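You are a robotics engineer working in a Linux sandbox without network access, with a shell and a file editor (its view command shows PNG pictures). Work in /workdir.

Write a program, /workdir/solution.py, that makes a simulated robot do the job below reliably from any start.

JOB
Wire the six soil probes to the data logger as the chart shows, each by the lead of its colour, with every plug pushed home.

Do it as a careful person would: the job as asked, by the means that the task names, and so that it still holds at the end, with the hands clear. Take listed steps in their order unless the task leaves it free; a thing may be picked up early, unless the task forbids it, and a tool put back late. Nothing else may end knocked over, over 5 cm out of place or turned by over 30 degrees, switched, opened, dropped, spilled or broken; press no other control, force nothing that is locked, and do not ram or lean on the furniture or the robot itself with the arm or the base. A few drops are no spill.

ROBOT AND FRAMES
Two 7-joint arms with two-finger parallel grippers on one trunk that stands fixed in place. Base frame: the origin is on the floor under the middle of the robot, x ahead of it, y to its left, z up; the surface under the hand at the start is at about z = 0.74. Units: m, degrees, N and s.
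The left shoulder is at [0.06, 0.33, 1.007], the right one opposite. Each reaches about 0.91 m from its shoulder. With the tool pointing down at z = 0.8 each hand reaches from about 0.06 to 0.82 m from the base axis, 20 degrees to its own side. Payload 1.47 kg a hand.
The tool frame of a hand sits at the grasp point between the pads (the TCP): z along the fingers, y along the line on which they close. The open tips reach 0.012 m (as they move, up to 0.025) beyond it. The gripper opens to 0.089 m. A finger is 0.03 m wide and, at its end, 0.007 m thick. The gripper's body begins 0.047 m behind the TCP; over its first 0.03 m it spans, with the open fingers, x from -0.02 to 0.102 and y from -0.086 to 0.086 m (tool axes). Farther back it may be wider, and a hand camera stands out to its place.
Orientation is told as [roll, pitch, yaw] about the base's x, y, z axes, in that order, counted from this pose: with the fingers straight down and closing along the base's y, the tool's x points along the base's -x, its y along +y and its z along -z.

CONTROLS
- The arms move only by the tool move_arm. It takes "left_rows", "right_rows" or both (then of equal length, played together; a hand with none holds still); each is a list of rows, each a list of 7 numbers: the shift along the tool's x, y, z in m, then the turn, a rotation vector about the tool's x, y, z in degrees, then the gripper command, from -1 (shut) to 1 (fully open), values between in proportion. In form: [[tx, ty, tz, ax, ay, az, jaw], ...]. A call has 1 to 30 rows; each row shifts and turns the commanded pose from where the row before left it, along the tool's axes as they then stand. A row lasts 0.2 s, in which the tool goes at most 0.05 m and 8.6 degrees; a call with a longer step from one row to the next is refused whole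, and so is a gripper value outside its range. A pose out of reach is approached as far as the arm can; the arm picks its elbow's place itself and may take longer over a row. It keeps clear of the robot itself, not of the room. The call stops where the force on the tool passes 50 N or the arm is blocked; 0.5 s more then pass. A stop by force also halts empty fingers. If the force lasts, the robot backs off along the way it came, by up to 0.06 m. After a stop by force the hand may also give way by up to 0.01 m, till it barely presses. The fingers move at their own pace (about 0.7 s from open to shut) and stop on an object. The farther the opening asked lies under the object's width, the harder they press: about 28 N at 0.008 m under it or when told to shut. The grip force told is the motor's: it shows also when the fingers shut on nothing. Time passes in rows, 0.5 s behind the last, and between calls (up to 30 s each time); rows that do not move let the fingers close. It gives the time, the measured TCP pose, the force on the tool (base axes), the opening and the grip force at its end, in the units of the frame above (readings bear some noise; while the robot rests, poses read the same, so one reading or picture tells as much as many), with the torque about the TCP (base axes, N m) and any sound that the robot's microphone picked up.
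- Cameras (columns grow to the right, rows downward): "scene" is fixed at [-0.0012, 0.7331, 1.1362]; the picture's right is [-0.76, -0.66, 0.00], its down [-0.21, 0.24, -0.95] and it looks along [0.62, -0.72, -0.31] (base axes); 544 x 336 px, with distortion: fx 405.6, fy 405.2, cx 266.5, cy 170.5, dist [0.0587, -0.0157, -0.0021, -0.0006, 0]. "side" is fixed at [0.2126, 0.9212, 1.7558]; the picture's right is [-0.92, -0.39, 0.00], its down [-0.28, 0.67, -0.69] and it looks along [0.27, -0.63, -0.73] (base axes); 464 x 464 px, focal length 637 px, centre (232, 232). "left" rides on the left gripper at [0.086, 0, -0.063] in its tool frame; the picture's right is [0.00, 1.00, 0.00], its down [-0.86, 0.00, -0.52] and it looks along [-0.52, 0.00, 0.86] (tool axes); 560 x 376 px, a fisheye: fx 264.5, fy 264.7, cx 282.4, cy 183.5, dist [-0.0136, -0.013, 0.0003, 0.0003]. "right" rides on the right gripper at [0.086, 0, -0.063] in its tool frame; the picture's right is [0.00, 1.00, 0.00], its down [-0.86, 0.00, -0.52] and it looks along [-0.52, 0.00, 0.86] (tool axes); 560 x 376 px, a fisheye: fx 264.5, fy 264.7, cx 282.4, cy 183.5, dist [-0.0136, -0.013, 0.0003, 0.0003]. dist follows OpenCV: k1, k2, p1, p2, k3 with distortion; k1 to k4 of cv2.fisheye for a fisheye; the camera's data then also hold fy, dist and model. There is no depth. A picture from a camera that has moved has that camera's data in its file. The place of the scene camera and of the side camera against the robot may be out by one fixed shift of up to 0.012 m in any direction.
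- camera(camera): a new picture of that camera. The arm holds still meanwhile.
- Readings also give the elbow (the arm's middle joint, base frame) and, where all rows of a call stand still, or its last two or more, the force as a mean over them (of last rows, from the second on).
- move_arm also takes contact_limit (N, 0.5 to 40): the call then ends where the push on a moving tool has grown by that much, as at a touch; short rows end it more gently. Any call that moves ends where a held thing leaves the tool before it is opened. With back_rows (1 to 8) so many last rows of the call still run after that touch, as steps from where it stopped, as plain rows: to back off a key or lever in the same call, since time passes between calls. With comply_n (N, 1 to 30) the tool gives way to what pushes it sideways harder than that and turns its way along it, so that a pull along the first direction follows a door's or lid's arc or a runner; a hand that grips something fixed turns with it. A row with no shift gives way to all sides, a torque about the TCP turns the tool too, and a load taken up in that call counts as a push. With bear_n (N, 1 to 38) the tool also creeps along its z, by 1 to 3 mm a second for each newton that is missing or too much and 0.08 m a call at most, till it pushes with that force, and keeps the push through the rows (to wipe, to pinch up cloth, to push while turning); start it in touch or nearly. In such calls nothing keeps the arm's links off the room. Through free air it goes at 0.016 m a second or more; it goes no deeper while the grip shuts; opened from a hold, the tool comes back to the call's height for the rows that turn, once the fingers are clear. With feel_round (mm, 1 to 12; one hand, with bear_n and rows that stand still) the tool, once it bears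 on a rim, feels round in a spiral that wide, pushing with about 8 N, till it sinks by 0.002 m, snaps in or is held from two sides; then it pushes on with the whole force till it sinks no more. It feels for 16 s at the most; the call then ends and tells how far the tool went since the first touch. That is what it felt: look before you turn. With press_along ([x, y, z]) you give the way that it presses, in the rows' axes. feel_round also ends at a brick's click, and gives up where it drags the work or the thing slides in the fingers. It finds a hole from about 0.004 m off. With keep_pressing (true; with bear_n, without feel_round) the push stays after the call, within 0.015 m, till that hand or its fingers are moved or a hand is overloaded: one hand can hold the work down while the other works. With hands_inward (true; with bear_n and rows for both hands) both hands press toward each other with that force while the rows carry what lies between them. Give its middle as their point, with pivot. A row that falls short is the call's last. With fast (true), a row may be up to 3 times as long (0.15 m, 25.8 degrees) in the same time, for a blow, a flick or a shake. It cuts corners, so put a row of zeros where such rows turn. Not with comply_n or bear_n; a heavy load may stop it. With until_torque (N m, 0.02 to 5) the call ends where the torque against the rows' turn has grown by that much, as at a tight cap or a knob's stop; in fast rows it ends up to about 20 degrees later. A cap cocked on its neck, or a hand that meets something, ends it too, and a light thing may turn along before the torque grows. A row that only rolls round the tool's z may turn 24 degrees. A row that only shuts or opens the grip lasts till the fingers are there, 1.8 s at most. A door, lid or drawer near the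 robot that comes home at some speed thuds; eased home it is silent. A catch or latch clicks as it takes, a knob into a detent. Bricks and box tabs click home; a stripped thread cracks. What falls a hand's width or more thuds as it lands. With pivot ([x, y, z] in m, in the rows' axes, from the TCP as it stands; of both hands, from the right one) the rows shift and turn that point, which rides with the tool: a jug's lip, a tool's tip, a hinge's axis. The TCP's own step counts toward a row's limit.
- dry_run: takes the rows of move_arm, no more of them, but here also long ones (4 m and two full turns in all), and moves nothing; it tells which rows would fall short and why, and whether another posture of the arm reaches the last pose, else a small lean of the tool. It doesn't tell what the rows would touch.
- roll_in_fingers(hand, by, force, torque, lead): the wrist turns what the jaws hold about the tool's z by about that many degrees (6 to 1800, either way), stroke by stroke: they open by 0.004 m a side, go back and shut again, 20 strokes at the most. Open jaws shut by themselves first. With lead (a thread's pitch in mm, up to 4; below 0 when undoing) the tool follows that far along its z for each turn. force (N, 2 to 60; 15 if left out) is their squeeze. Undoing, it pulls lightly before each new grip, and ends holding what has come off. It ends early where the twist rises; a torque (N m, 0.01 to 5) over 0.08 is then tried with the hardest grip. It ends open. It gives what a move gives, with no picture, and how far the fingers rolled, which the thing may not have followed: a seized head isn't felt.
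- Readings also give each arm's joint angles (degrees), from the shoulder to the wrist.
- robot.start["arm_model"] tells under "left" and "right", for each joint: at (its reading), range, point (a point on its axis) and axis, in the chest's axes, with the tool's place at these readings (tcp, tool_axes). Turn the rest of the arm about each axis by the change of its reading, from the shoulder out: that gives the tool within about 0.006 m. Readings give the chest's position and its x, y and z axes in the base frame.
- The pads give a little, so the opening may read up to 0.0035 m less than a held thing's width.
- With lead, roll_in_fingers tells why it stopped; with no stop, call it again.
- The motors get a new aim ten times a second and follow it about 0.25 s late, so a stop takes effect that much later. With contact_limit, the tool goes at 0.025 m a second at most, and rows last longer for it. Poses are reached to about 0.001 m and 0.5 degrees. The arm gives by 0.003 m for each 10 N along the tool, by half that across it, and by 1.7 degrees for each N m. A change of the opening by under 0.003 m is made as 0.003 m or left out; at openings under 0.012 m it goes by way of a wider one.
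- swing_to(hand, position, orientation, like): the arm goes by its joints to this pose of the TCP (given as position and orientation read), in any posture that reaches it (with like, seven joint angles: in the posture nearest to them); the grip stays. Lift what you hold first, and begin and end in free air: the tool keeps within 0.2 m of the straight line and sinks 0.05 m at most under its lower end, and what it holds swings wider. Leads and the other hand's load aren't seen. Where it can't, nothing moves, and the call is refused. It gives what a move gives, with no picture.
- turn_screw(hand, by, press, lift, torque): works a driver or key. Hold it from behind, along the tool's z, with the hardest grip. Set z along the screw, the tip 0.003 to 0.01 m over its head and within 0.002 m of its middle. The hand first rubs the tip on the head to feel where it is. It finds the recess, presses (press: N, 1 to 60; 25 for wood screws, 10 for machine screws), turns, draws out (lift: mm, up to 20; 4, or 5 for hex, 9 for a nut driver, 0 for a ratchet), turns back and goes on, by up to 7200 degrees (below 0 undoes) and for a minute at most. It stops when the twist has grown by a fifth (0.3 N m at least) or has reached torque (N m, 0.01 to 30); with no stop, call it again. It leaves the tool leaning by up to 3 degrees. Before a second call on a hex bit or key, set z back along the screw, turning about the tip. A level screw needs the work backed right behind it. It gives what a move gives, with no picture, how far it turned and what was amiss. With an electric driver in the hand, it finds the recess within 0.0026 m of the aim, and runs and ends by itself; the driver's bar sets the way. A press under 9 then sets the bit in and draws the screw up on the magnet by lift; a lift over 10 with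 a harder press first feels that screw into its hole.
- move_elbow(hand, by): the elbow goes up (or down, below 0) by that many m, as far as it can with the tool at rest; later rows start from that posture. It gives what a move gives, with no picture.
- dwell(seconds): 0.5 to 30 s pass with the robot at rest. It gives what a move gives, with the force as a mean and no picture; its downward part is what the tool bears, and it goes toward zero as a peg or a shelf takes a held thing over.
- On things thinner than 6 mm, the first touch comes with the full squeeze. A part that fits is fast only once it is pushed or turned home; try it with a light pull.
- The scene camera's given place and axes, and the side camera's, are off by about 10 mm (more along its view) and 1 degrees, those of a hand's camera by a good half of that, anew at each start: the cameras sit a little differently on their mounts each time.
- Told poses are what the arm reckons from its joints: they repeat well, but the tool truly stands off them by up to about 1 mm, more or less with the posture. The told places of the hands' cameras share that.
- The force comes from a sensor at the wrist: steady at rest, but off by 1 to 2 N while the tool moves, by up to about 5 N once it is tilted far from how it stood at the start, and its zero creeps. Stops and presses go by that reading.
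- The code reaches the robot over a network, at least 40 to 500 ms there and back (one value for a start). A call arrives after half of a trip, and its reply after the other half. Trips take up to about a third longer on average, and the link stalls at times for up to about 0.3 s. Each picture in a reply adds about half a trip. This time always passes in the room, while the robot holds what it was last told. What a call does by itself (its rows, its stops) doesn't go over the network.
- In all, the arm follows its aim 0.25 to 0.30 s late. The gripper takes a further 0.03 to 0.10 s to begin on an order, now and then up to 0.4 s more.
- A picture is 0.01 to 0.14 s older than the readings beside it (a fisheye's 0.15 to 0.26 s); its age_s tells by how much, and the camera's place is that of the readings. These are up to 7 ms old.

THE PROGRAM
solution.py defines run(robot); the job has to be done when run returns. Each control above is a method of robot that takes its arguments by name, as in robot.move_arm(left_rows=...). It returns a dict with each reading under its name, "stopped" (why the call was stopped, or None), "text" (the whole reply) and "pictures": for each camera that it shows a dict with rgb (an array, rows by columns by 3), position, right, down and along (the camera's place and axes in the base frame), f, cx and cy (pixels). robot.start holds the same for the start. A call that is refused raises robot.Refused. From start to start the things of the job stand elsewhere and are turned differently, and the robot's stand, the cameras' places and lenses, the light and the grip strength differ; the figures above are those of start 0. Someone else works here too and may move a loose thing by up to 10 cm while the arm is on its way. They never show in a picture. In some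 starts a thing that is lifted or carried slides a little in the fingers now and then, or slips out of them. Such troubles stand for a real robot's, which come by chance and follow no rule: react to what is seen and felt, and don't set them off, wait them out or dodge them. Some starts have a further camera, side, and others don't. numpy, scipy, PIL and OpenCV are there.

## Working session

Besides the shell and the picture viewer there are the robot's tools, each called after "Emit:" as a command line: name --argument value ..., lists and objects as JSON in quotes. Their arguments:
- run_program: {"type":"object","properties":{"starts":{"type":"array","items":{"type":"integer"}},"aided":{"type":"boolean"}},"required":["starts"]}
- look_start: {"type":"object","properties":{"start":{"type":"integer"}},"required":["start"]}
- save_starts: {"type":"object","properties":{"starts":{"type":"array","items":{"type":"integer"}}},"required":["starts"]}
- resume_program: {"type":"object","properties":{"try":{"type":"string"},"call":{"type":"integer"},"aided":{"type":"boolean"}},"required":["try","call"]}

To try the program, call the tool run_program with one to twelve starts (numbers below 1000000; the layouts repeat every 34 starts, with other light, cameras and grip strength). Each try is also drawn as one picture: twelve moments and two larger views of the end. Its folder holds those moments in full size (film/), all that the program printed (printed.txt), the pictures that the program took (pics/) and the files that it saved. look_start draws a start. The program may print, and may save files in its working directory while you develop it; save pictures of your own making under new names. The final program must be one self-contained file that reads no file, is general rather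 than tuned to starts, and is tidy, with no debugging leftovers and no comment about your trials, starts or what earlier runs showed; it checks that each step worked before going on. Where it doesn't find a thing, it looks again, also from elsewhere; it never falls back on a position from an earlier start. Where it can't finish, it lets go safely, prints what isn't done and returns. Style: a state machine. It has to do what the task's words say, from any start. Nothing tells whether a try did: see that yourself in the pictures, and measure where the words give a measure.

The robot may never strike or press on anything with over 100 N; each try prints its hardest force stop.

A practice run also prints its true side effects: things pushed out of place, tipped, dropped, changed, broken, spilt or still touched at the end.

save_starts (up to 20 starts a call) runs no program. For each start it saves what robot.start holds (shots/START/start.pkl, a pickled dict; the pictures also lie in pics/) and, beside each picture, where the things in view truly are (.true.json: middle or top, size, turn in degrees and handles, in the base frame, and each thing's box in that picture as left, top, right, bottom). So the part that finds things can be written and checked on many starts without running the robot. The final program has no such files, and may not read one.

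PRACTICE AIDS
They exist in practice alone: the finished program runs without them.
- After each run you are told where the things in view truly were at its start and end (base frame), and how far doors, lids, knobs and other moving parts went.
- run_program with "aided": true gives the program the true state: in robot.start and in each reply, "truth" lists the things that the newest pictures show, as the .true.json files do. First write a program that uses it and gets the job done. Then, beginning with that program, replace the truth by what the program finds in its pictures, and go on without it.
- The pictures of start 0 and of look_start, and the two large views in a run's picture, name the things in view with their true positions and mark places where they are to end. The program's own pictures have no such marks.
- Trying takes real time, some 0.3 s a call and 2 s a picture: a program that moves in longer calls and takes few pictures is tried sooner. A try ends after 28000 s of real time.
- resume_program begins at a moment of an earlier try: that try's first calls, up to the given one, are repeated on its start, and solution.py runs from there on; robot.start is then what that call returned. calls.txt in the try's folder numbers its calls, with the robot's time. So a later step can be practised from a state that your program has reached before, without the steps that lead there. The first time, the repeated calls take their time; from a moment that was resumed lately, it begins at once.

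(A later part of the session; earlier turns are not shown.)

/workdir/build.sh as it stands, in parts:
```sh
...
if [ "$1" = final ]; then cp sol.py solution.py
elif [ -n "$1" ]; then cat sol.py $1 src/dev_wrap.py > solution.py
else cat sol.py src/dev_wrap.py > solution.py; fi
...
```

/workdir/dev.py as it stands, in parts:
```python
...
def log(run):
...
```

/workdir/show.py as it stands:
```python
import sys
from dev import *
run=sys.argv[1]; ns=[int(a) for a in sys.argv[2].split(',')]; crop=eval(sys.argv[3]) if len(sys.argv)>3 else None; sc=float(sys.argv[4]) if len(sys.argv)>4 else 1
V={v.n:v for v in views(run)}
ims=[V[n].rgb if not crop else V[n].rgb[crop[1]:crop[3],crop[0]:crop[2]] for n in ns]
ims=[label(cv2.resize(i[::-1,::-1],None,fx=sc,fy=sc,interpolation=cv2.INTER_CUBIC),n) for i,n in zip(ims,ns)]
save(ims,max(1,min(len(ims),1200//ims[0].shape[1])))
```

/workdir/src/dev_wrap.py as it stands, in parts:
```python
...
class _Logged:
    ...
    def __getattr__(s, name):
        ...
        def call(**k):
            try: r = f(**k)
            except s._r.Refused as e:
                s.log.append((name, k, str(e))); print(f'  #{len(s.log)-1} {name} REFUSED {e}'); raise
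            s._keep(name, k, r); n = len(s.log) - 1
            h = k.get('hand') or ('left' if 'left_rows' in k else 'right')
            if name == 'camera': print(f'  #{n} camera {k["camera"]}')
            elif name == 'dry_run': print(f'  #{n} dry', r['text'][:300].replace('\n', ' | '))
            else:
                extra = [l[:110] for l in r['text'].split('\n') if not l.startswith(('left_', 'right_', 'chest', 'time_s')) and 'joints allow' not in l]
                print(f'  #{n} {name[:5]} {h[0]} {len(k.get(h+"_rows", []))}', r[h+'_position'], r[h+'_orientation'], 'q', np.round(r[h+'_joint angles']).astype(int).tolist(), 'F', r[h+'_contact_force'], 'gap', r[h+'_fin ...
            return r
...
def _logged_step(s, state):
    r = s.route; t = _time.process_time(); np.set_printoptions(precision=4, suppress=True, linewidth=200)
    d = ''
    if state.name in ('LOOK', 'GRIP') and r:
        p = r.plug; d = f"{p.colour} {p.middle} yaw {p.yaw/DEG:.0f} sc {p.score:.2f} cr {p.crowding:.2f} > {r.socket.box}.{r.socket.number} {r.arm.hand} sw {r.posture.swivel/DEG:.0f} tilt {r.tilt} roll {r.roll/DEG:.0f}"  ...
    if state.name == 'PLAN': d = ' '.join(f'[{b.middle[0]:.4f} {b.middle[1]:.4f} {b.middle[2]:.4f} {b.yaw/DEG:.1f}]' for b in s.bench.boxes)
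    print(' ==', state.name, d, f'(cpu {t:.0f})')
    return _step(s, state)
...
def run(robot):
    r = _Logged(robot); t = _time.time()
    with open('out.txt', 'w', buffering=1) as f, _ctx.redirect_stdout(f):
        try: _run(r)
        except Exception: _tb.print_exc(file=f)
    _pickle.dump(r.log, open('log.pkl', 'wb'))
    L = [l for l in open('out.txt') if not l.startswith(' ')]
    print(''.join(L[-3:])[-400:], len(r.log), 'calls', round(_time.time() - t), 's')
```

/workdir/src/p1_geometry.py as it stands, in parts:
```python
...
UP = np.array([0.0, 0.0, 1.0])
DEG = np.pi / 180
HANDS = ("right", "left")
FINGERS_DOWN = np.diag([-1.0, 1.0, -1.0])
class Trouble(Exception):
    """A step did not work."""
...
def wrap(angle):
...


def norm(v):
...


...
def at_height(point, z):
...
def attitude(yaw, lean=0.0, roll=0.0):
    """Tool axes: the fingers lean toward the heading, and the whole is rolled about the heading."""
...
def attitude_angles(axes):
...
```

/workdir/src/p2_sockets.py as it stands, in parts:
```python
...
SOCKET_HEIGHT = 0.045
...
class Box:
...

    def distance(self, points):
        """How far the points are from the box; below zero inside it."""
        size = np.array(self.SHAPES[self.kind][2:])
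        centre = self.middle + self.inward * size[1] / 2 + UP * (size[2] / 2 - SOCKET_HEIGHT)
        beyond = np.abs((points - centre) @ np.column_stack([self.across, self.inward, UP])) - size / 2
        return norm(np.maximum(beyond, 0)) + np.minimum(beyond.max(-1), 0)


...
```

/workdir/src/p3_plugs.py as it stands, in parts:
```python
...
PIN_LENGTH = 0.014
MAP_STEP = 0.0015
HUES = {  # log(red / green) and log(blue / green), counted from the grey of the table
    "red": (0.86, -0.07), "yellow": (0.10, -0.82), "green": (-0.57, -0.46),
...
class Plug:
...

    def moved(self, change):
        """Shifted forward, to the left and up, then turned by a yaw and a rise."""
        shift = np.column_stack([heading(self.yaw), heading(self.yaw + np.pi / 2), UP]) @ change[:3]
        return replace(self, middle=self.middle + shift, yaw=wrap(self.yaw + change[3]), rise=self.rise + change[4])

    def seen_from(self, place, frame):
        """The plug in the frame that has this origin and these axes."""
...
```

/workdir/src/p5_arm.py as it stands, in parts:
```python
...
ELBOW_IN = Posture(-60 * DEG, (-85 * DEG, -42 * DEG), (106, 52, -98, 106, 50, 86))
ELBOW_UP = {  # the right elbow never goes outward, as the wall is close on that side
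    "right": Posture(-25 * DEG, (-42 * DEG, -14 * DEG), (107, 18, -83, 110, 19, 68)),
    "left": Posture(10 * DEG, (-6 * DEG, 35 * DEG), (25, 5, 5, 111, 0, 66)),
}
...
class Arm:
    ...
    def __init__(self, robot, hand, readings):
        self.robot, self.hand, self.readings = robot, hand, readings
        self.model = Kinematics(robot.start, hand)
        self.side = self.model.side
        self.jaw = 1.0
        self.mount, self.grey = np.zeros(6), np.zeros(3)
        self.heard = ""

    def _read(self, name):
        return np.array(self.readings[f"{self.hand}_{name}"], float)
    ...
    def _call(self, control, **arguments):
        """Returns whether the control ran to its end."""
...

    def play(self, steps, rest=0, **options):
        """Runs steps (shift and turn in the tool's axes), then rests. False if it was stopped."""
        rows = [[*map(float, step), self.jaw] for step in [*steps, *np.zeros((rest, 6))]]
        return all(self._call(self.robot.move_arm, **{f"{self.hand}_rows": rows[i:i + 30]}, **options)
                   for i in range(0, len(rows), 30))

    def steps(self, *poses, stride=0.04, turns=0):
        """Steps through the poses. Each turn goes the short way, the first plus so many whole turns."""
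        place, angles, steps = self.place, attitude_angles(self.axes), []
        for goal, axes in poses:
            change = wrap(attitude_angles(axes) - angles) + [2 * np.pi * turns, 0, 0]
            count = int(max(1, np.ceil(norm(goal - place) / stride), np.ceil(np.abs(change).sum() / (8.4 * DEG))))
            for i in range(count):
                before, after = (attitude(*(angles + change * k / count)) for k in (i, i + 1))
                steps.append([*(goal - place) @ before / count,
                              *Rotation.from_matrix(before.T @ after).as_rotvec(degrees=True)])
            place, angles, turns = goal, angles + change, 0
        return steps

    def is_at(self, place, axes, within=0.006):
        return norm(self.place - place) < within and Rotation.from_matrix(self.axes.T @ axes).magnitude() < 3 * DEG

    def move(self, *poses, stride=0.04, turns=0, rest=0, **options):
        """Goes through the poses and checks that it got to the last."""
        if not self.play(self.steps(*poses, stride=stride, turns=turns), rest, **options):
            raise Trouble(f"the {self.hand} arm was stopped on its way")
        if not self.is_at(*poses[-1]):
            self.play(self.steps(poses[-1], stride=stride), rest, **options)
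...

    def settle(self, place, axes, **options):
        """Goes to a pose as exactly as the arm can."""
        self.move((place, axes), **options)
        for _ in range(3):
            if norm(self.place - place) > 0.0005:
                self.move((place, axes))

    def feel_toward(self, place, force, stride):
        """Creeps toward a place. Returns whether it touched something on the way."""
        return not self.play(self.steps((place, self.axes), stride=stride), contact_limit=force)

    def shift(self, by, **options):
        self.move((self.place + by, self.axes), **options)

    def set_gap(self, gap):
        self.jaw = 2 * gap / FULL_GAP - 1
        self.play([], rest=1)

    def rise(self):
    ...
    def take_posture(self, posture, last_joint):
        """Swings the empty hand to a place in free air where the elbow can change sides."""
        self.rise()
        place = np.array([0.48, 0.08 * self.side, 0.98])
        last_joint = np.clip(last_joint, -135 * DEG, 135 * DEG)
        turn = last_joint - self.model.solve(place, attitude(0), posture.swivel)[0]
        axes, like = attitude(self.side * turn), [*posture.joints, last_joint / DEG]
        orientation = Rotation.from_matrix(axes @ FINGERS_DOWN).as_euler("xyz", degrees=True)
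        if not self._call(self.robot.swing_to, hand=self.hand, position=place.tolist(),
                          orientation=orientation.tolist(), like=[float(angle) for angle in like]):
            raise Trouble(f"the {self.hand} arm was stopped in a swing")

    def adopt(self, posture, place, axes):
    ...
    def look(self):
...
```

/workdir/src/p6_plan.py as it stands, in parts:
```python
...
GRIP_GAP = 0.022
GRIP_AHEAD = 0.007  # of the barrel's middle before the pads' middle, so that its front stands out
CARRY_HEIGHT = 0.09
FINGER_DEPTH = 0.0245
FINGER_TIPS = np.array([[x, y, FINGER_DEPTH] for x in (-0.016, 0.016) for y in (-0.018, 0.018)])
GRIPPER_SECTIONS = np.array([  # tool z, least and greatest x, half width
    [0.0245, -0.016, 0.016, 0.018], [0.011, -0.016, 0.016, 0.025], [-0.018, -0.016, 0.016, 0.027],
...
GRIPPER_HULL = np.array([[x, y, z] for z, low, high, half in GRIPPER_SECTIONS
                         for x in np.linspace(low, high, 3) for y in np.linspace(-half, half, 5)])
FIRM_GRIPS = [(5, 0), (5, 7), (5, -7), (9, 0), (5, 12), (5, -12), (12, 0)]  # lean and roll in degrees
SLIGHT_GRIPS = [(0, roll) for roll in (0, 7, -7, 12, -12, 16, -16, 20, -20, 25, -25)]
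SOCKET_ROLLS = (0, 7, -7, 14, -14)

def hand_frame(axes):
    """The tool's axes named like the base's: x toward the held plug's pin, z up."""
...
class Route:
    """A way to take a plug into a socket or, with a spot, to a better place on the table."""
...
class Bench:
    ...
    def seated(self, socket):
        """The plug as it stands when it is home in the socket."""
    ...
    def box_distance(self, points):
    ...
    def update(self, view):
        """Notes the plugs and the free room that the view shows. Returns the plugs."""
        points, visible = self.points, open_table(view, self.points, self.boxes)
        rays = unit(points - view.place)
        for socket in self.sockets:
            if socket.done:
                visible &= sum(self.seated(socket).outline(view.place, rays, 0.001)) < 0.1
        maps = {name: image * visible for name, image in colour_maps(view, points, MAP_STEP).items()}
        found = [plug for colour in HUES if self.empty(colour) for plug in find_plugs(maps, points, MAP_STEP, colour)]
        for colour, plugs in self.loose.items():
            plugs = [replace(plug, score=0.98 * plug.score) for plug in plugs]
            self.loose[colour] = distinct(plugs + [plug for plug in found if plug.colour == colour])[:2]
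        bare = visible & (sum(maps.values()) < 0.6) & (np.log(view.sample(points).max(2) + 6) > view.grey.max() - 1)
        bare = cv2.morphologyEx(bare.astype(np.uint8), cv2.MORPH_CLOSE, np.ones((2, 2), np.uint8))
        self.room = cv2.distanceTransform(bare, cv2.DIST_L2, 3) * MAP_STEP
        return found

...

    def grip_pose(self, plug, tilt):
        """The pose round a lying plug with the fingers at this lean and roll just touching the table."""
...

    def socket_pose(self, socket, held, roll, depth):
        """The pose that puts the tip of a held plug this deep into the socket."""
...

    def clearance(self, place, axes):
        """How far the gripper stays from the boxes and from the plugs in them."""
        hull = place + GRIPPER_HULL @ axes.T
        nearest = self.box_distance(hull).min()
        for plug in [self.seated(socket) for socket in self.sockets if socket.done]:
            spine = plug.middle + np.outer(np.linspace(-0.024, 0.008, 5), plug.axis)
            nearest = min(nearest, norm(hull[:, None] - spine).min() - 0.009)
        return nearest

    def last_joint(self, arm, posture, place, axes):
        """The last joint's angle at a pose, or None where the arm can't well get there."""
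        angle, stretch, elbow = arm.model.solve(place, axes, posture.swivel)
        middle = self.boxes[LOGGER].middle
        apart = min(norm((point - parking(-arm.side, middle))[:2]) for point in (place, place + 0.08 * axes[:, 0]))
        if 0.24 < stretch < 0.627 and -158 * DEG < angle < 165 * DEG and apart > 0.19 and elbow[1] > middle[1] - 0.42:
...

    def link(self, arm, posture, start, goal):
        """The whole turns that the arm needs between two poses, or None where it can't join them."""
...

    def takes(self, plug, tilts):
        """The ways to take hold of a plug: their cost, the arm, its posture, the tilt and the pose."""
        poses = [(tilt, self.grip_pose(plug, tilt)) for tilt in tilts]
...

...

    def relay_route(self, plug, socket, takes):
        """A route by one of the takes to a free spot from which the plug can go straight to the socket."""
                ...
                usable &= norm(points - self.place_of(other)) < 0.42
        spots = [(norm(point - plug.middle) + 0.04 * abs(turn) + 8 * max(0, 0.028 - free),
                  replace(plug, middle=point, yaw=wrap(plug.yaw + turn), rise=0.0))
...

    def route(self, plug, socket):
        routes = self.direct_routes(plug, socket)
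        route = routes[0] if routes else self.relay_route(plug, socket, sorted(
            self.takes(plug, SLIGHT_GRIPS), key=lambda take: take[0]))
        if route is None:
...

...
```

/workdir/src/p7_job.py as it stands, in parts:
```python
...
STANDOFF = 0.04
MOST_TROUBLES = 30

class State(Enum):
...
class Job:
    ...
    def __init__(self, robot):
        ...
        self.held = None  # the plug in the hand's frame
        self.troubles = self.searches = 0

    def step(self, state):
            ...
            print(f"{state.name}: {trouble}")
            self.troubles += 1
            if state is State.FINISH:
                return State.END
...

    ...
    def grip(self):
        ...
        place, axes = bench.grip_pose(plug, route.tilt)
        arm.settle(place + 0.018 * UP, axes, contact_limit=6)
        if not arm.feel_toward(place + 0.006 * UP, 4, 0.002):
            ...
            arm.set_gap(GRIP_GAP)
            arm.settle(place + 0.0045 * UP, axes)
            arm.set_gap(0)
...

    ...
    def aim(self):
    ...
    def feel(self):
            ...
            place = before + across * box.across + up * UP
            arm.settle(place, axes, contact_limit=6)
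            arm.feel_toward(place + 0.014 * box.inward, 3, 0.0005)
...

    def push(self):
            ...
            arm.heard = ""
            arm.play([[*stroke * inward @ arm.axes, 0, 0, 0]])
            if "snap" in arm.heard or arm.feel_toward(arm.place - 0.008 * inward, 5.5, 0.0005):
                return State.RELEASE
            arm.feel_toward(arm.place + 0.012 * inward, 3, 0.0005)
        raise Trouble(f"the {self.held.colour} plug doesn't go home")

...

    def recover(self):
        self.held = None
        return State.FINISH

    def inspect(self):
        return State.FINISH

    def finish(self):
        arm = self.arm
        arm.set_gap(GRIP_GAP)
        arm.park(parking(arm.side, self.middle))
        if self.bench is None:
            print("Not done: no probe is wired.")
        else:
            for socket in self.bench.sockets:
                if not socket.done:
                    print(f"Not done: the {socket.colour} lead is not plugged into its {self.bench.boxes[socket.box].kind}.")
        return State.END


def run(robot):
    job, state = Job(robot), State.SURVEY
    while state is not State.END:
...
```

View /workdir/v/a.png

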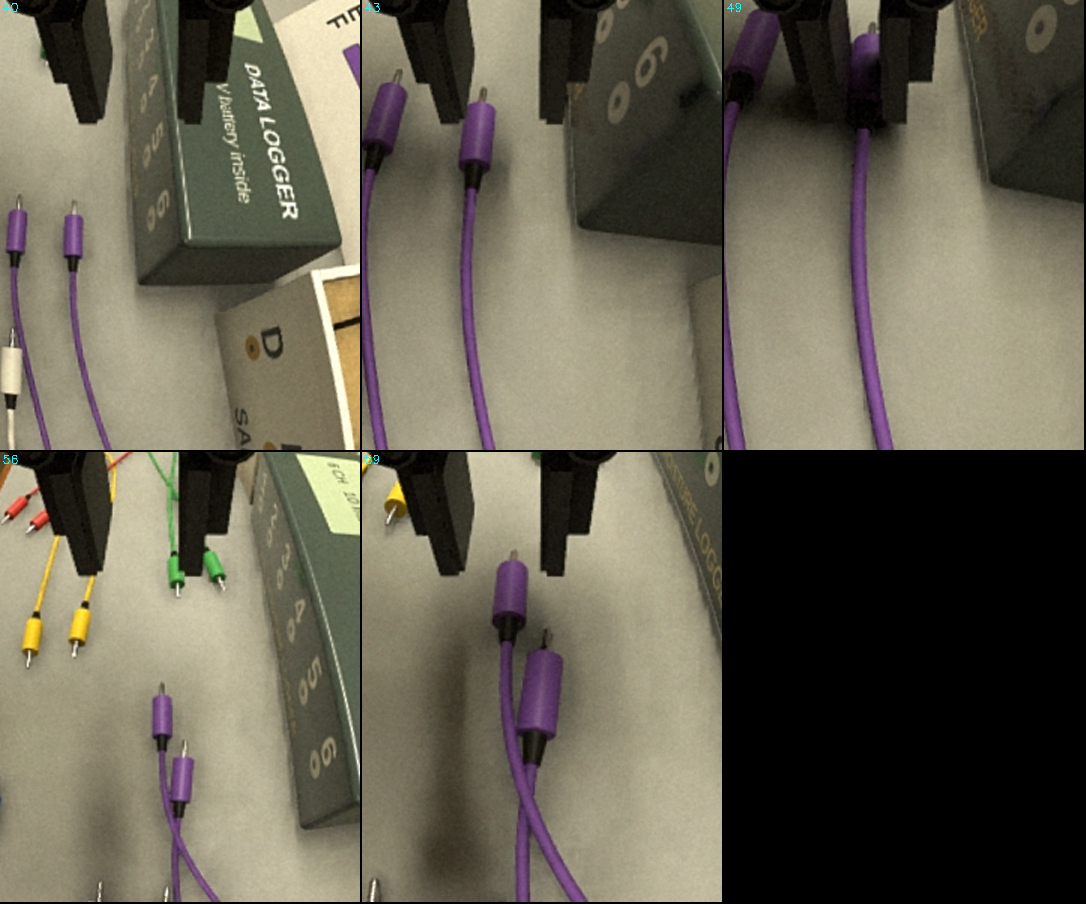

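```bash
cd /workdir && python - <<'E'
from dev import *
L=log('016_start36'); print(L[46][2]['text'][-420:]); 
# commanded vs measured
for h in HANDS:
    p=np.array(L[0][2][h+'_position']); R=Rotation.from_euler('xyz',L[0][2][h+'_orientation'],degrees=True).as_matrix()@FINGERS_DOWN
    for i,(n,k,r) in enumerate(L):
        if not isinstance(r,dict) or h+'_position' not in r: continue
        m=np.array(r[h+'_position']); M=Rotation.from_euler('xyz',r[h+'_orientation'],degrees=True).as_matrix()@FINGERS_DOWN
        if n=='swing_to' and k['hand']==h: p=np.array(k['position']); R=Rotation.from_euler('xyz',k['orientation'],degrees=True).as_matrix()@FINGERS_DOWN
        elif h+'_rows' in k:
            for row in k[h+'_rows']: p=p+R@row[:3]; R=R@Rotation.from_rotvec(row[3:6],degrees=True).as_matrix()
            if r['stopped']: p,R=m,M
        else: continue
        if h=='right': print(i,n[:5],((m-p)*1000).round(1),Rotation.from_matrix(M@R.T).as_rotvec(degrees=True).round(1),bool(r['stopped']))
E
```

```text
 angles: [76.9, 40.2, -44.7, 119.2, 39.5, 19.5, 101.5]
right_elbow: [0.145, -0.126, 1.2072]
right joints allow a turn about the tool's z of: [90.0, -350.0]
chest position: [0.0001, 0.0, 1.0071]
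chest axes: [[1.0, 0.0, 0.0], [0.0, 1.0, 0.0], [0.0, 0.0, 1.0]]
stopped in row 10 (right hand): the force on the tool changed by as much as was asked; the commanded pose now lies on the row's line, as far along as the tool got
2 swing [ 0.4 -0.3  0.5] [ 0.1 -0.  -0.1] False
3 move_ [-0.4 -0.1  0.3] [0.1 0.3 0.2] False
5 move_ [ 0.3 -0.4  0.2] [-0.2  0.1 -0.1] False
7 move_ [-0.5  0.2 -0.3] [ 0.1 -0.2  0.1] False
9 move_ [-0.2  0.1  0.2] [ 0.  -0.1 -0. ] False
11 move_ [0.2 0.1 0. ] [-0.   0.1 -0.1] False
13 move_ [0.6 0.2 0.5] [ 0.  -0.1 -0.1] False
15 move_ [ 0.4 -0.2 -0. ] [ 0.1 -0.1  0.1] False
17 move_ [ 1.2 -0.1 -0.6] [-0.2  0.1 -0.2] False
19 swing [0.  0.1 0. ] [-0.2 -0.1 -0.2] False
20 move_ [-0.8  0.4 -0.1] [0.1 0.  0.1] False
37 swing [-0.1  0.1  0.3] [0.1 0.2 0.1] False
38 move_ [-0.1 -0.5 -0.1] [-0.   0.3 -0.1] False
39 move_ [-0.1 -0.4 -0. ] [ 0.  -0.1 -0.1] False
41 move_ [-0.5 -0.4 -0.3] [ 0.  -0.1  0. ] False
42 move_ [-0.1 -0.1 -0.1] [ 0.  -0.1  0.1] False
44 move_ [-0.1 -0.1 -0.4] [ 0.  -0.1  0.2] False
45 move_ [-0.4 -0.1 -0. ] [ 0.  -0.1  0.2] False
46 move_ [0. 0. 0.] [0. 0. 0.] True
47 move_ [-0.1  0.2  0.3] [0. 0. 0.] False
48 move_ [0.  0.1 0.3] [0. 0. 0.] False
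50 move_ [ 0.1  0.6 -0.3] [-0.   0.  -0.4] False
51 move_ [0.5 1.4 0.7] [-0.   0.  -0.4] False
52 move_ [0.4 1.4 0.7] [-0.   0.  -0.4] False
53 move_ [ 0.9  0.5 -0. ] [ 0.1 -0.  -0.4] False
54 swing [0.2 0.1 0.2] [ 0.1 -0.  -0. ] False
55 move_ [-0.1 -0.2 -0.3] [ 0.1  0.1 -0.3] False
57 move_ [-0.2 -0.3 -0.6] [ 0.1  0.2 -0.2] False
58 move_ [-0.3  0.2  0.2] [ 0.1  0.3 -0.2] False
60 move_ [ 0.  -0.4 -0.2] [ 0.1 -0.1 -0.2] False
61 move_ [-0.1 -0.1 -0.5] [0.1 0.1 0.2] False
62 move_ [-0.4  0.3 -0.4] [0.1 0.2 0.1] False
63 move_ [ 0.2 -0.4  0.3] [ 0.1  0.3 -0. ] False
64 move_ [-0.2 -0.3  0.9] [ 0.1  0.3 -0. ] False
65 move_ [0. 0. 0.] [0. 0. 0.] True
66 move_ [-1.  -1.3 -0.2] [0. 0. 0.] False
67 move_ [-0.9 -1.1 -0.2] [0. 0. 0.] False
68 move_ [-0.7  0.1 -0.4] [ 0.1 -0.  -0. ] False
69 move_ [-0.8 -1.1  0. ] [ 0.2 -0.  -0. ] False
```

```bash
cd /workdir && cat > ed.py <<'E'
def sub(f,a,b,n=1):
    f='/workdir/src/'+f; s=open(f).read(); assert s.count(a)==n,(f,a,s.count(a)); open(f,'w').write(s.replace(a,b))
def between(f,a,b,new):
    f='/workdir/src/'+f; s=open(f).read(); assert s.count(a)==1,(f,a,s.count(a)); i=s.index(a); j=s.index(b,i+1) if b else len(s); open(f,'w').write(s[:i]+new+s[j:])
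E
python - <<'E'
from ed import *
f='p5_arm.py'
sub(f,'''        self.heard = ""
''','''        self.heard = ""
        self.aim = self.pose  # the commanded pose; the measured one scatters round it
''')
between(f,'    def play(','    def is_at(','''    def play(self, steps, rest=0, **options):
        """Runs steps (shift and turn in the tool's axes), then rests. False if it was stopped."""
        rows = [[*map(float, step), self.jaw] for step in [*steps, *np.zeros((rest, 6))]]
        ended = all(self._call(self.robot.move_arm, **{f"{self.hand}_rows": rows[i:i + 30]}, **options)
                    for i in range(0, len(rows), 30))
        place, axes = self.aim
        for step in steps:
            place, axes = place + axes @ step[:3], axes @ Rotation.from_rotvec(step[3:], degrees=True).as_matrix()
        pull = 0.25 if ended and self.is_at(place, axes, 0.002) else 1.0
        turn = Rotation.from_matrix(self.axes @ axes.T).as_rotvec()
        self.aim = place + pull * (self.place - place), Rotation.from_rotvec(pull * turn).as_matrix() @ axes
        return ended

    def steps(self, *poses, stride=0.04, turns=0):
        """Steps through the poses. Each turn goes the short way, the first plus so many whole turns."""
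        place, angles, steps = self.aim[0], attitude_angles(self.aim[1]), []
        for goal, axes in poses:
            change = wrap(attitude_angles(axes) - angles) + [2 * np.pi * turns, 0, 0]
            count = int(max(1, np.ceil(norm(goal - place) / stride), np.ceil(np.abs(change).sum() / (8.4 * DEG))))
            for i in range(count):
                before, after = (attitude(*(angles + change * k / count)) for k in (i, i + 1))
                steps.append([*(goal - place) @ before / count,
                              *Rotation.from_matrix(before.T @ after).as_rotvec(degrees=True)])
            place, angles, turns = goal, angles + change, 0
        return steps

''')
between(f,'    def settle(','    def set_gap(','''    def feel_toward(self, place, force, stride):
        """Creeps toward a place. Returns whether it touched something on the way."""
        return not self.play(self.steps((place, self.aim[1]), stride=stride), contact_limit=force)

    def shift(self, by, **options):
        self.move((self.aim[0] + by, self.aim[1]), **options)

''')
sub(f,'''            raise Trouble(f"the {self.hand} arm was stopped in a swing")
''','''            self.aim = self.pose
            raise Trouble(f"the {self.hand} arm was stopped in a swing")
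        self.aim = place, axes
''')
f='p3_plugs.py'
sub(f,'''    def moved(self, change):
        """Shifted''','''    def distance(self, points):
        """How far the points are from the plug's boot, barrel and pin."""
        spine = self.middle + np.outer(PLUG_PROFILE[:, 0], self.axis)
        return (norm(points[..., None, :] - spine) - PLUG_PROFILE[:, 1]).min(-1)

    def moved(self, change):
        """Shifted''')
sub(f,'''MAP_STEP = 0.0015
''','''PLUG_PROFILE = np.array([  # along the plug, and its radius there
    [-0.02, 0.0045], [-0.01, 0.007], [-0.003, 0.007], [0.003, 0.007], [0.01, 0.007], [0.02, 0.003], [0.026, 0.003]])
MAP_STEP = 0.0015
''')
f='p6_plan.py'
sub(f,'''GRIP_AHEAD = 0.007  # of the barrel's middle before the pads' middle, so that its front stands out
''','')
sub(f,'''FINGER_TIPS = np.array([[x, y, FINGER_DEPTH] for x in (-0.016, 0.016) for y in (-0.018, 0.018)])
''','''FINGER_TIPS = np.array([[x, y, FINGER_DEPTH] for x in np.linspace(-0.016, 0.016, 9) for y in (-0.018, -0.011, 0.011, 0.018)])
''')
between(f,'FIRM_GRIPS =','SOCKET_ROLLS','''# Grips: lean and roll in degrees, and how many millimetres the barrel's middle lies ahead of the pads' middle.
# A firm grip lets the barrel's front stand out, so that it can be pushed home.
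FIRM_GRIPS = [(5, 0, 7), (5, 7, 7), (5, -7, 7), (9, 0, 7), (5, 12, 7), (5, -12, 7), (12, 0, 7)]
SLIGHT_GRIPS = [(0, roll, ahead) for roll in (0, 7, -7, 12, -12, 16, -16, 20, -20, 25, -25)
                for ahead in (7, -5, 18, -16, 23)]
''')
s=open('/workdir/src/'+f).read()
s=s.replace('tilts','grips').replace('the tilt','the grip').replace('tilt','grip'); open('/workdir/src/'+f,'w').write(s)
between(f,'    def grip_pose(','    def socket_pose','''    def grip_pose(self, plug, grip):
        """The pose round a lying plug in which the fingers just touch the table."""
        lean, roll, ahead = grip
        axes = attitude(plug.yaw, lean * DEG, roll * DEG)
        line = plug.middle + ahead / 1000 * axes[:, 0]
        return line + axes[:, 2] * (self.table_z - (FINGER_TIPS @ axes[2]).min() - line[2]) / axes[2, 2], axes

''')
between(f,'    def clearance(','    def last_joint','''    def clearance(self, place, axes):
        """How far the gripper stays from the boxes and from the plugs in them."""
        hull = place + GRIPPER_HULL @ axes.T
        return min([self.box_distance(hull).min()]
                   + [self.seated(socket).distance(hull).min() - 0.002 for socket in self.sockets if socket.done])

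    def finger_room(self, plug, place, axes):
        """How far the fingers stay from the other loose plugs when they come down round this one."""
        tips = place + FINGER_TIPS @ axes.T
        tips[:, 2] = plug.middle[2]
        return min([other.distance(tips).min() for plugs in self.loose.values() for other in plugs
                    if 0.01 < norm(other.middle - plug.middle) < 0.07 and other.score > 0.6], default=1.0)

''')
between(f,'    def takes(','    def relay_route','''    def takes(self, plug, grips, least_room=-1.0):
        """The ways to take hold of a plug, the cheapest first: cost, arm, posture, grip and pose."""
        takes = []
        for grip in grips:
            pose = self.grip_pose(plug, grip)
            room = self.finger_room(plug, *pose)
            if room > least_room and self.clearance(*pose) > 0.004:
                cost = 0.002 * (grip[0] + abs(grip[1]) + abs(grip[2] - 7)) + 20 * max(0, 0.002 - room)
                takes += [(cost + 0.008 * ((arm, posture) != self.stance), arm, posture, grip, pose)
                          for arm in self.arms.values() for posture in (ELBOW_UP[arm.hand], ELBOW_IN)
                          if self.last_joint(arm, posture, *pose) is not None]
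        return sorted(takes, key=lambda take: take[0])

    def direct_routes(self, plug, socket):
        """The routes that take the plug straight to the socket, the cheapest first."""
        routes = []
        for cost, arm, posture, grip, pose in self.takes(plug, FIRM_GRIPS, 0.0005):
            held = plug.seen_from(pose[0], hand_frame(pose[1]))
            for roll in np.radians(SOCKET_ROLLS):
                home = self.socket_pose(socket, held, roll, PIN_LENGTH + 0.008)
                if self.link(arm, posture, pose, home) == 0:
                    strain = max(0, abs(self.last_joint(arm, posture, *home)) / DEG - 145)
                    routes.append(Route(arm, posture, plug, grip, socket, cost + 0.15 * abs(roll) + strain / 1000, roll))
                    break
        return sorted(routes, key=lambda route: route.cost)

''')
sub(f,'0.028 - free','0.032 - free')
sub(f,'''self.relay_route(plug, socket, sorted(
            self.takes(plug, SLIGHT_GRIPS), key=lambda take: take[0]))''','self.relay_route(plug, socket, self.takes(plug, SLIGHT_GRIPS))')
sub(f,'''        bare = cv2.morphologyEx(bare.astype(np.uint8), cv2.MORPH_CLOSE, np.ones((2, 2), np.uint8))
''','''        for plug in found:
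            bare &= norm(points - plug.tip) > 0.003
        bare = cv2.morphologyEx(bare.astype(np.uint8), cv2.MORPH_CLOSE, np.ones((2, 2), np.uint8))
''')
f='p7_job.py'
s=open('/workdir/src/'+f).read()
s=s.replace('.tilt','.grip').replace('arm.settle(place + 0.018 * UP, axes,','arm.move((place + 0.018 * UP, axes),').replace('arm.settle(place + 0.0045 * UP, axes)','arm.move((place + 0.0045 * UP, axes))').replace('arm.settle(place, axes,','arm.move((place, axes),')
open('/workdir/src/'+f,'w').write(s)
sub(f,'''            arm.play([[*stroke * inward @ arm.axes, 0, 0, 0]])
            if "snap" in arm.heard or arm.feel_toward(arm.place - 0.008 * inward, 5.5, 0.0005):
                return State.RELEASE
            arm.feel_toward(arm.place + 0.012 * inward, 3, 0.0005)''','''            arm.play(arm.steps((arm.aim[0] + stroke * inward, arm.aim[1])))
            if "snap" in arm.heard or arm.feel_toward(arm.aim[0] - 0.008 * inward, 5.5, 0.0005):
                return State.RELEASE
            arm.feel_toward(arm.aim[0] + 0.012 * inward, 3, 0.0005)''')
between(f,'    def recover(','    def inspect','''    def recover(self):
        """Lays down what the hand still holds, and looks at the table again."""
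        bench, arm, route = self.bench, self.arm, self.route
        if self.held is not None and arm.gap > 0.008:
            if bench.box_distance(arm.place) < 0.05 and arm.place[2] > bench.table_z + SOCKET_HEIGHT:
                arm.play(arm.steps((arm.place - 0.03 * bench.boxes[route.socket.box].inward, arm.axes)), contact_limit=8)
            if self.failed not in (State.PUT_DOWN, State.RECOVER):
                plug = replace(route.plug, middle=at_height(arm.place, route.plug.middle[2]), yaw=attitude_angles(arm.axes)[0])
                relay = bench.relay_route(plug, route.socket, [(0, arm, route.posture, route.grip, arm.pose)])
                self.route = replace(route, spot=relay.spot if relay else route.plug)
                return State.PUT_DOWN
            arm.feel_toward(at_height(arm.place, bench.table_z + FINGER_DEPTH), 4, 0.002)
        self.held = None
        if arm.gap < GRIP_GAP - 0.002:
            arm.set_gap(GRIP_GAP)
        arm.rise()
        if bench is None:
            return State.SURVEY
        bench.update(arm.look())
        return State.PLAN

''')
sub(f,'''            self.troubles += 1
''','''            self.troubles, self.failed = self.troubles + 1, state
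''')
sub(f,'''        self.troubles = self.searches = 0
''','''        self.overhead = None  # the last view of the plug from above
        self.failed = None  # the state that ran into the last trouble
        self.troubles = self.searches = 0
''')
sub(f,'MOST_TROUBLES = 30','MOST_TROUBLES = 4')
sub('dev_wrap.py','tilt {r.tilt}','grip {r.grip}')
sub('dev_wrap.py',"print(''.join(L[-3:])[-400:]","print(''.join(l for l in L if not l.startswith('Not done'))[-400:], sum(l.startswith('Not done') for l in L), 'not done'")
sub('dev_wrap.py',"extra = [l[:110]","extra = [l[:60]")
E
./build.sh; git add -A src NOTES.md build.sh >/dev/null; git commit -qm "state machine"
```

```text
bash: git: command not found
bash: git: command not found
```

Emit:
run_program --starts '[36]'

```text
start 36: the program ran to its end; ended at 952 s after 443 calls; force stops 0; side effects: none; picture: runs/017_start36/film.png
truly, at the start (base frame, m): probe lead middle [0.486, 0.359, 0.744]; probe plug middle [0.382, 0.238, 0.746], turned 153.0 degrees; probe plug middle [0.417, 0.213, 0.747], turned 171.0 degrees; probe lead middle [0.459, 0.228, 0.742]; probe plug middle [0.431, 0.065, 0.746], turned 30.0 degrees; probe plug middle [0.469, 0.072, 0.746], turned 18.0 degrees; probe lead middle [0.551, 0.283, 0.745]; probe plug middle [0.547, 0.123, 0.746], turned -1.0 degrees; probe plug middle [0.58, 0.128, 0.746], turned 7.0 degrees; probe lead middle [0.357, -0.219, 0.742]; probe plug middle [0.375, -0.059, 0.746], turned -13.0 degrees; probe plug middle [0.412, -0.068, 0.746], turned -13.0 degrees; probe lead middle [0.481, -0.295, 0.742]; probe plug middle [0.482, -0.134, 0.746], turned 3.0 degrees; probe plug middle [0.52, -0.139, 0.746], turned 150.0 degrees; probe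 lead middle [0.554, -0.21, 0.742]
truly, at the end (base frame, m): probe lead middle [0.501, 0.375, 0.745]; probe plug middle [0.592, 0.392, 0.747], turned -32.0 degrees; probe plug middle [0.416, 0.209, 0.747], turned -33.0 degrees; probe lead middle [0.459, 0.228, 0.743]; probe plug middle [0.431, 0.065, 0.747], turned 34.0 degrees; probe plug middle [0.469, 0.072, 0.746], turned 8.0 degrees; probe lead middle [0.544, 0.283, 0.745]; probe plug middle [0.547, 0.124, 0.747], turned -2.0 degrees; probe plug middle [0.58, 0.128, 0.747], turned 10.0 degrees; probe lead middle [0.353, -0.218, 0.742]; probe plug middle [0.375, -0.059, 0.746], turned -13.0 degrees; probe plug middle [0.411, -0.068, 0.747], turned -18.0 degrees; probe lead middle [0.491, -0.198, 0.75]; probe plug middle [0.479, -0.106, 0.747], turned -45.0 degrees; probe plug middle [0.607, -0.063, 0.785], turned -86.0 degrees; probe lead middle [0.491, -0.161, 0.759]
FEEL: the purple plug doesn't find its socket
FEEL: the white plug doesn't find its socket
FEEL: the red plug doesn't find its socket
FEEL: the red plug doesn't find its socket
 9 not done 444 calls 747 s
```

```bash
cd /workdir; grep -v '^  #' runs/017_start36/out.txt | cut -c1-230 | awk '/depth/{printf "%.1f ", $4*1000; next} {print}' | head -120
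```

```text
 == SURVEY  (cpu 1)
 == PLAN [0.6321 0.3241 0.7844 1.0] [0.6173 0.0544 0.7849 -3.9] [0.6603 -0.2148 0.7848 -0.7] (cpu 14)
 == LOOK purple [ 0.5678 -0.0566  0.7464] yaw 80 sc 0.97 cr 0.00 > 2.2 right sw -25 grip (0, -20, 7) roll 0 spot [ 0.5033 -0.0056  0.7464] 80 (cpu 17)
 == GRIP purple [ 0.5667 -0.0559  0.7463] yaw 85 sc 0.96 cr 0.05 > 2.2 right sw -25 grip (0, -20, 7) roll 0 spot [0.5273 0.0184 0.7464] 85 (cpu 19)
 == PUT_DOWN  (cpu 19)
 == LOOK purple [0.5273 0.0184 0.7464] yaw 85 sc 1.00 cr 0.00 > 2.2 right sw -60 grip (5, 0, 7) roll 0 (cpu 19)
 == GRIP purple [0.5274 0.021  0.7462] yaw 89 sc 0.96 cr 0.00 > 2.2 right sw -60 grip (5, 0, 7) roll 0 (cpu 21)
 == CARRY  (cpu 21)
 == AIM  (cpu 21)
  held [  6.8521   0.     -21.2747] -13.796557507956635 first [  6.9353   1.2626 -21.0486] -16.126624032657297 0.9420469450070803 now [ 11.0401   1.8249 -22.3992] -9.990530663238202 0.832863869623705
 == FEEL  (cpu 21)
1.6 0.7 4.1  == PUSH  (cpu 22)
 == RELEASE  (cpu 22)
 == PLAN [0.6321 0.3241 0.7844 1.0] [0.6173 0.0544 0.7849 -3.9] [0.6602 -0.2153 0.7850 -0.5] (cpu 22)
 == LOOK purple [ 0.5288 -0.0536  0.7464] yaw 80 sc 0.90 cr 0.09 > 1.4 left sw 10 grip (5, 0, 7) roll 0 (cpu 26)
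 == PLAN [0.6321 0.3241 0.7844 1.0] [0.6173 0.0544 0.7849 -3.9] [0.6602 -0.2153 0.7850 -0.5] (cpu 27)
 == LOOK purple [ 0.5318 -0.1046  0.7464] yaw 90 sc 0.86 cr 0.07 > 1.4 left sw 10 grip (0, 0, -5) roll 0 spot [ 0.5033 -0.0536  0.7464] 90 (cpu 31)
 == GRIP purple [ 0.5332 -0.1046  0.7463] yaw 86 sc 0.92 cr 0.06 > 1.4 left sw 10 grip (0, 0, -5) roll 0 spot [ 0.5033 -0.0536  0.7464] 86 (cpu 32)
 == PUT_DOWN  (cpu 32)
 == LOOK purple [ 0.5033 -0.0536  0.7464] yaw 86 sc 1.00 cr 0.00 > 1.4 left sw 10 grip (5, 0, 7) roll 0 (cpu 33)
 == GRIP purple [ 0.5046 -0.0547  0.7463] yaw 81 sc 0.89 cr 0.00 > 1.4 left sw 10 grip (5, 0, 7) roll 0 (cpu 34)
 == CARRY  (cpu 34)
 == AIM  (cpu 34)
  held [  7.0471   0.     -22.847 ] -5.644692272665258 first [  7.0437  -1.0775 -22.2836] -6.125993819371304 0.943375968220801 now [  9.7107   0.286  -23.4899] -0.15286395588578153 0.8498621262346914
 == FEEL  (cpu 34)
1.0 0.0 3.4 0.0 0.5 1.7 -0.0 -0.0 0.3 0.5 1.7 -0.1 -0.0 -0.1 0.0 0.1 0.1 FEEL: the purple plug doesn't find its socket
 == RECOVER  (cpu 34)
 == PUT_DOWN  (cpu 35)
 == LOOK purple [0.5273 0.0184 0.7464] yaw -4 sc 1.00 cr 0.00 > 1.4 left sw 10 grip (5, 0, 7) roll 0 (cpu 35)
 == LOOK purple [0.5292 0.0244 0.7463] yaw 46 sc 0.87 cr 0.00 > 1.4 left sw 10 grip (5, 0, 7) roll 0 (cpu 36)
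 == GRIP purple [0.5303 0.0248 0.7463] yaw 47 sc 0.90 cr 0.00 > 1.4 left sw 10 grip (5, 0, 7) roll 0 (cpu 37)
 == CARRY  (cpu 38)
 == AIM  (cpu 38)
  held [  7.158   -0.     -23.4756] -4.472951158424402 first [  7.8324  -1.1558 -23.8637] -3.899352621458566 0.9356419204074499 now [ 10.5442  -0.078  -24.4452] 0.3839697487236614 0.8466295423550517
 == FEEL  (cpu 38)
1.5 0.8 3.9  == PUSH  (cpu 38)
 == RELEASE  (cpu 38)
 == PLAN [0.6321 0.3241 0.7844 1.0] [0.6181 0.0534 0.7850 -3.0] [0.6602 -0.2153 0.7850 -0.5] (cpu 38)
 == LOOK white [ 0.5213 -0.1436  0.7464] yaw 80 sc 0.98 cr 0.00 > 1.5 left sw 10 grip (5, 0, 7) roll 0 (cpu 41)
 == GRIP white [ 0.5215 -0.1405  0.7463] yaw 83 sc 0.91 cr 0.00 > 1.5 left sw 10 grip (5, 0, 7) roll 0 (cpu 43)
 == CARRY  (cpu 43)
 == AIM  (cpu 43)
  held [  7.234    0.     -22.2107] -5.52027377024746 first [  7.8742  -0.814  -19.6071] 6.579860862088366 0.9915002338990969 now [ 10.1171  -0.2411 -20.9341] 8.643826870449685 0.8379702364083401
 == FEEL  (cpu 43)
2.1 0.9 1.9 0.9 1.6 2.8 1.6 0.8 0.9 1.5 1.9 0.9 0.6 0.8 0.7 0.9 0.8 FEEL: the white plug doesn't find its socket
 == RECOVER  (cpu 44)
 == PUT_DOWN  (cpu 44)
 == LOOK white [ 0.5273 -0.0536  0.7464] yaw -3 sc 1.00 cr 0.00 > 1.5 left sw 10 grip (5, 0, 7) roll 0 (cpu 44)
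 == LOOK white [ 0.5255 -0.0507  0.7463] yaw 32 sc 0.92 cr 0.14 > 1.5 left sw 10 grip (5, 0, 7) roll 0 (cpu 45)
 == GRIP white [ 0.5257 -0.0499  0.7463] yaw 32 sc 0.94 cr 0.13 > 1.5 left sw 10 grip (5, 0, 7) roll 0 (cpu 46)
 == CARRY  (cpu 46)
 == AIM  (cpu 46)
  held [  6.5349   0.     -25.9321] -4.733891057339455 first [  9.5232  -0.513  -24.0842] 7.736604317923341 0.9694316710817623 now [ 11.0043   0.1367 -25.1472] 11.60747050014444 0.7789010414592932
 == FEEL  (cpu 47)
5.0  == PUSH  (cpu 47)
 == RELEASE  (cpu 47)
 == PLAN [0.6321 0.3241 0.7844 1.0] [0.6236 0.0496 0.7848 0.1] [0.6602 -0.2153 0.7850 -0.5] (cpu 47)
 == LOOK white [ 0.4838 -0.1346  0.7464] yaw 80 sc 0.96 cr 0.00 > 2.1 right sw -60 grip (5, 0, 7) roll 0 (cpu 49)
 == PLAN [0.6321 0.3241 0.7844 1.0] [0.6236 0.0496 0.7848 0.1] [0.6602 -0.2153 0.7850 -0.5] (cpu 50)
 == LOOK red [0.3818 0.2389 0.7464] yaw -120 sc 0.75 cr 0.00 > 0.0 left sw -60 grip (5, 0, 7) roll 0 (cpu 53)
 == GRIP red [0.383  0.2401 0.7464] yaw -116 sc 0.95 cr 0.00 > 0.0 left sw -60 grip (5, 0, 7) roll 0 (cpu 54)
 == CARRY  (cpu 54)
 == AIM  (cpu 54)
  held [  7.4581  -0.     -22.3205] -2.124875453614445 first [  7.6615   0.5261 -22.2374] -2.050555884476086 0.9462018018864871 now [  9.5592  -0.2253 -23.0563] -0.8427625102350855 0.897484839874097
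 == FEEL  (cpu 54)
-0.0 0.2 -1.0 -1.3 -1.1 -0.5 0.1 -1.0 -0.7 -1.1 -0.9 -0.0 -1.2 -1.2 -1.0 -1.1 -0.9 FEEL: the red plug doesn't find its socket
 == RECOVER  (cpu 55)
 == PUT_DOWN  (cpu 55)
 == LOOK red [0.3833 0.3304 0.7464] yaw 1 sc 1.00 cr 0.00 > 0.0 left sw -60 grip (5, 0, 7) roll 0 (cpu 55)
 == LOOK red [0.3839 0.3219 0.7464] yaw -38 sc 0.96 cr 0.02 > 0.0 left sw -60 grip (5, 0, 7) roll 0 (cpu 56)
 == GRIP red [0.3836 0.3222 0.7463] yaw -39 sc 0.93 cr 0.00 > 0.0 left sw -60 grip (5, 0, 7) roll 0 (cpu 57)
 == CARRY  (cpu 58)
 == AIM  (cpu 58)
  held [  7.1254   0.     -22.0146] -3.0048822490798703 first [  6.5029   0.5844 -21.6695] -3.4036691405684176 0.9652106544199915 now [  8.4538   0.0165 -22.7291] 0.1529269361545656 0.8996063517074765
 == FEEL  (cpu 58)
2.1 1.8 2.4 0.6 0.6 1.3 0.6 0.4 0.5 0.2 0.6 0.4 0.5 0.2 0.0 0.4 0.4 FEEL: the red plug doesn't find its socket
 == FINISH  (cpu 58)
Not done: the red lead is not plugged into its planter.
Not done: the yellow lead is not plugged into its planter.
Not done: the green lead is not plugged into its planter.
Not done: the blue lead is not plugged into its planter.
Not done: the white lead is not plugged into its planter.
Not done: the red lead is not plugged into its logger.
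Not done: the yellow lead is not plugged into its logger.
Not done: the green lead is not plugged into its logger.
Not done: the blue lead is not plugged into its logger.
```

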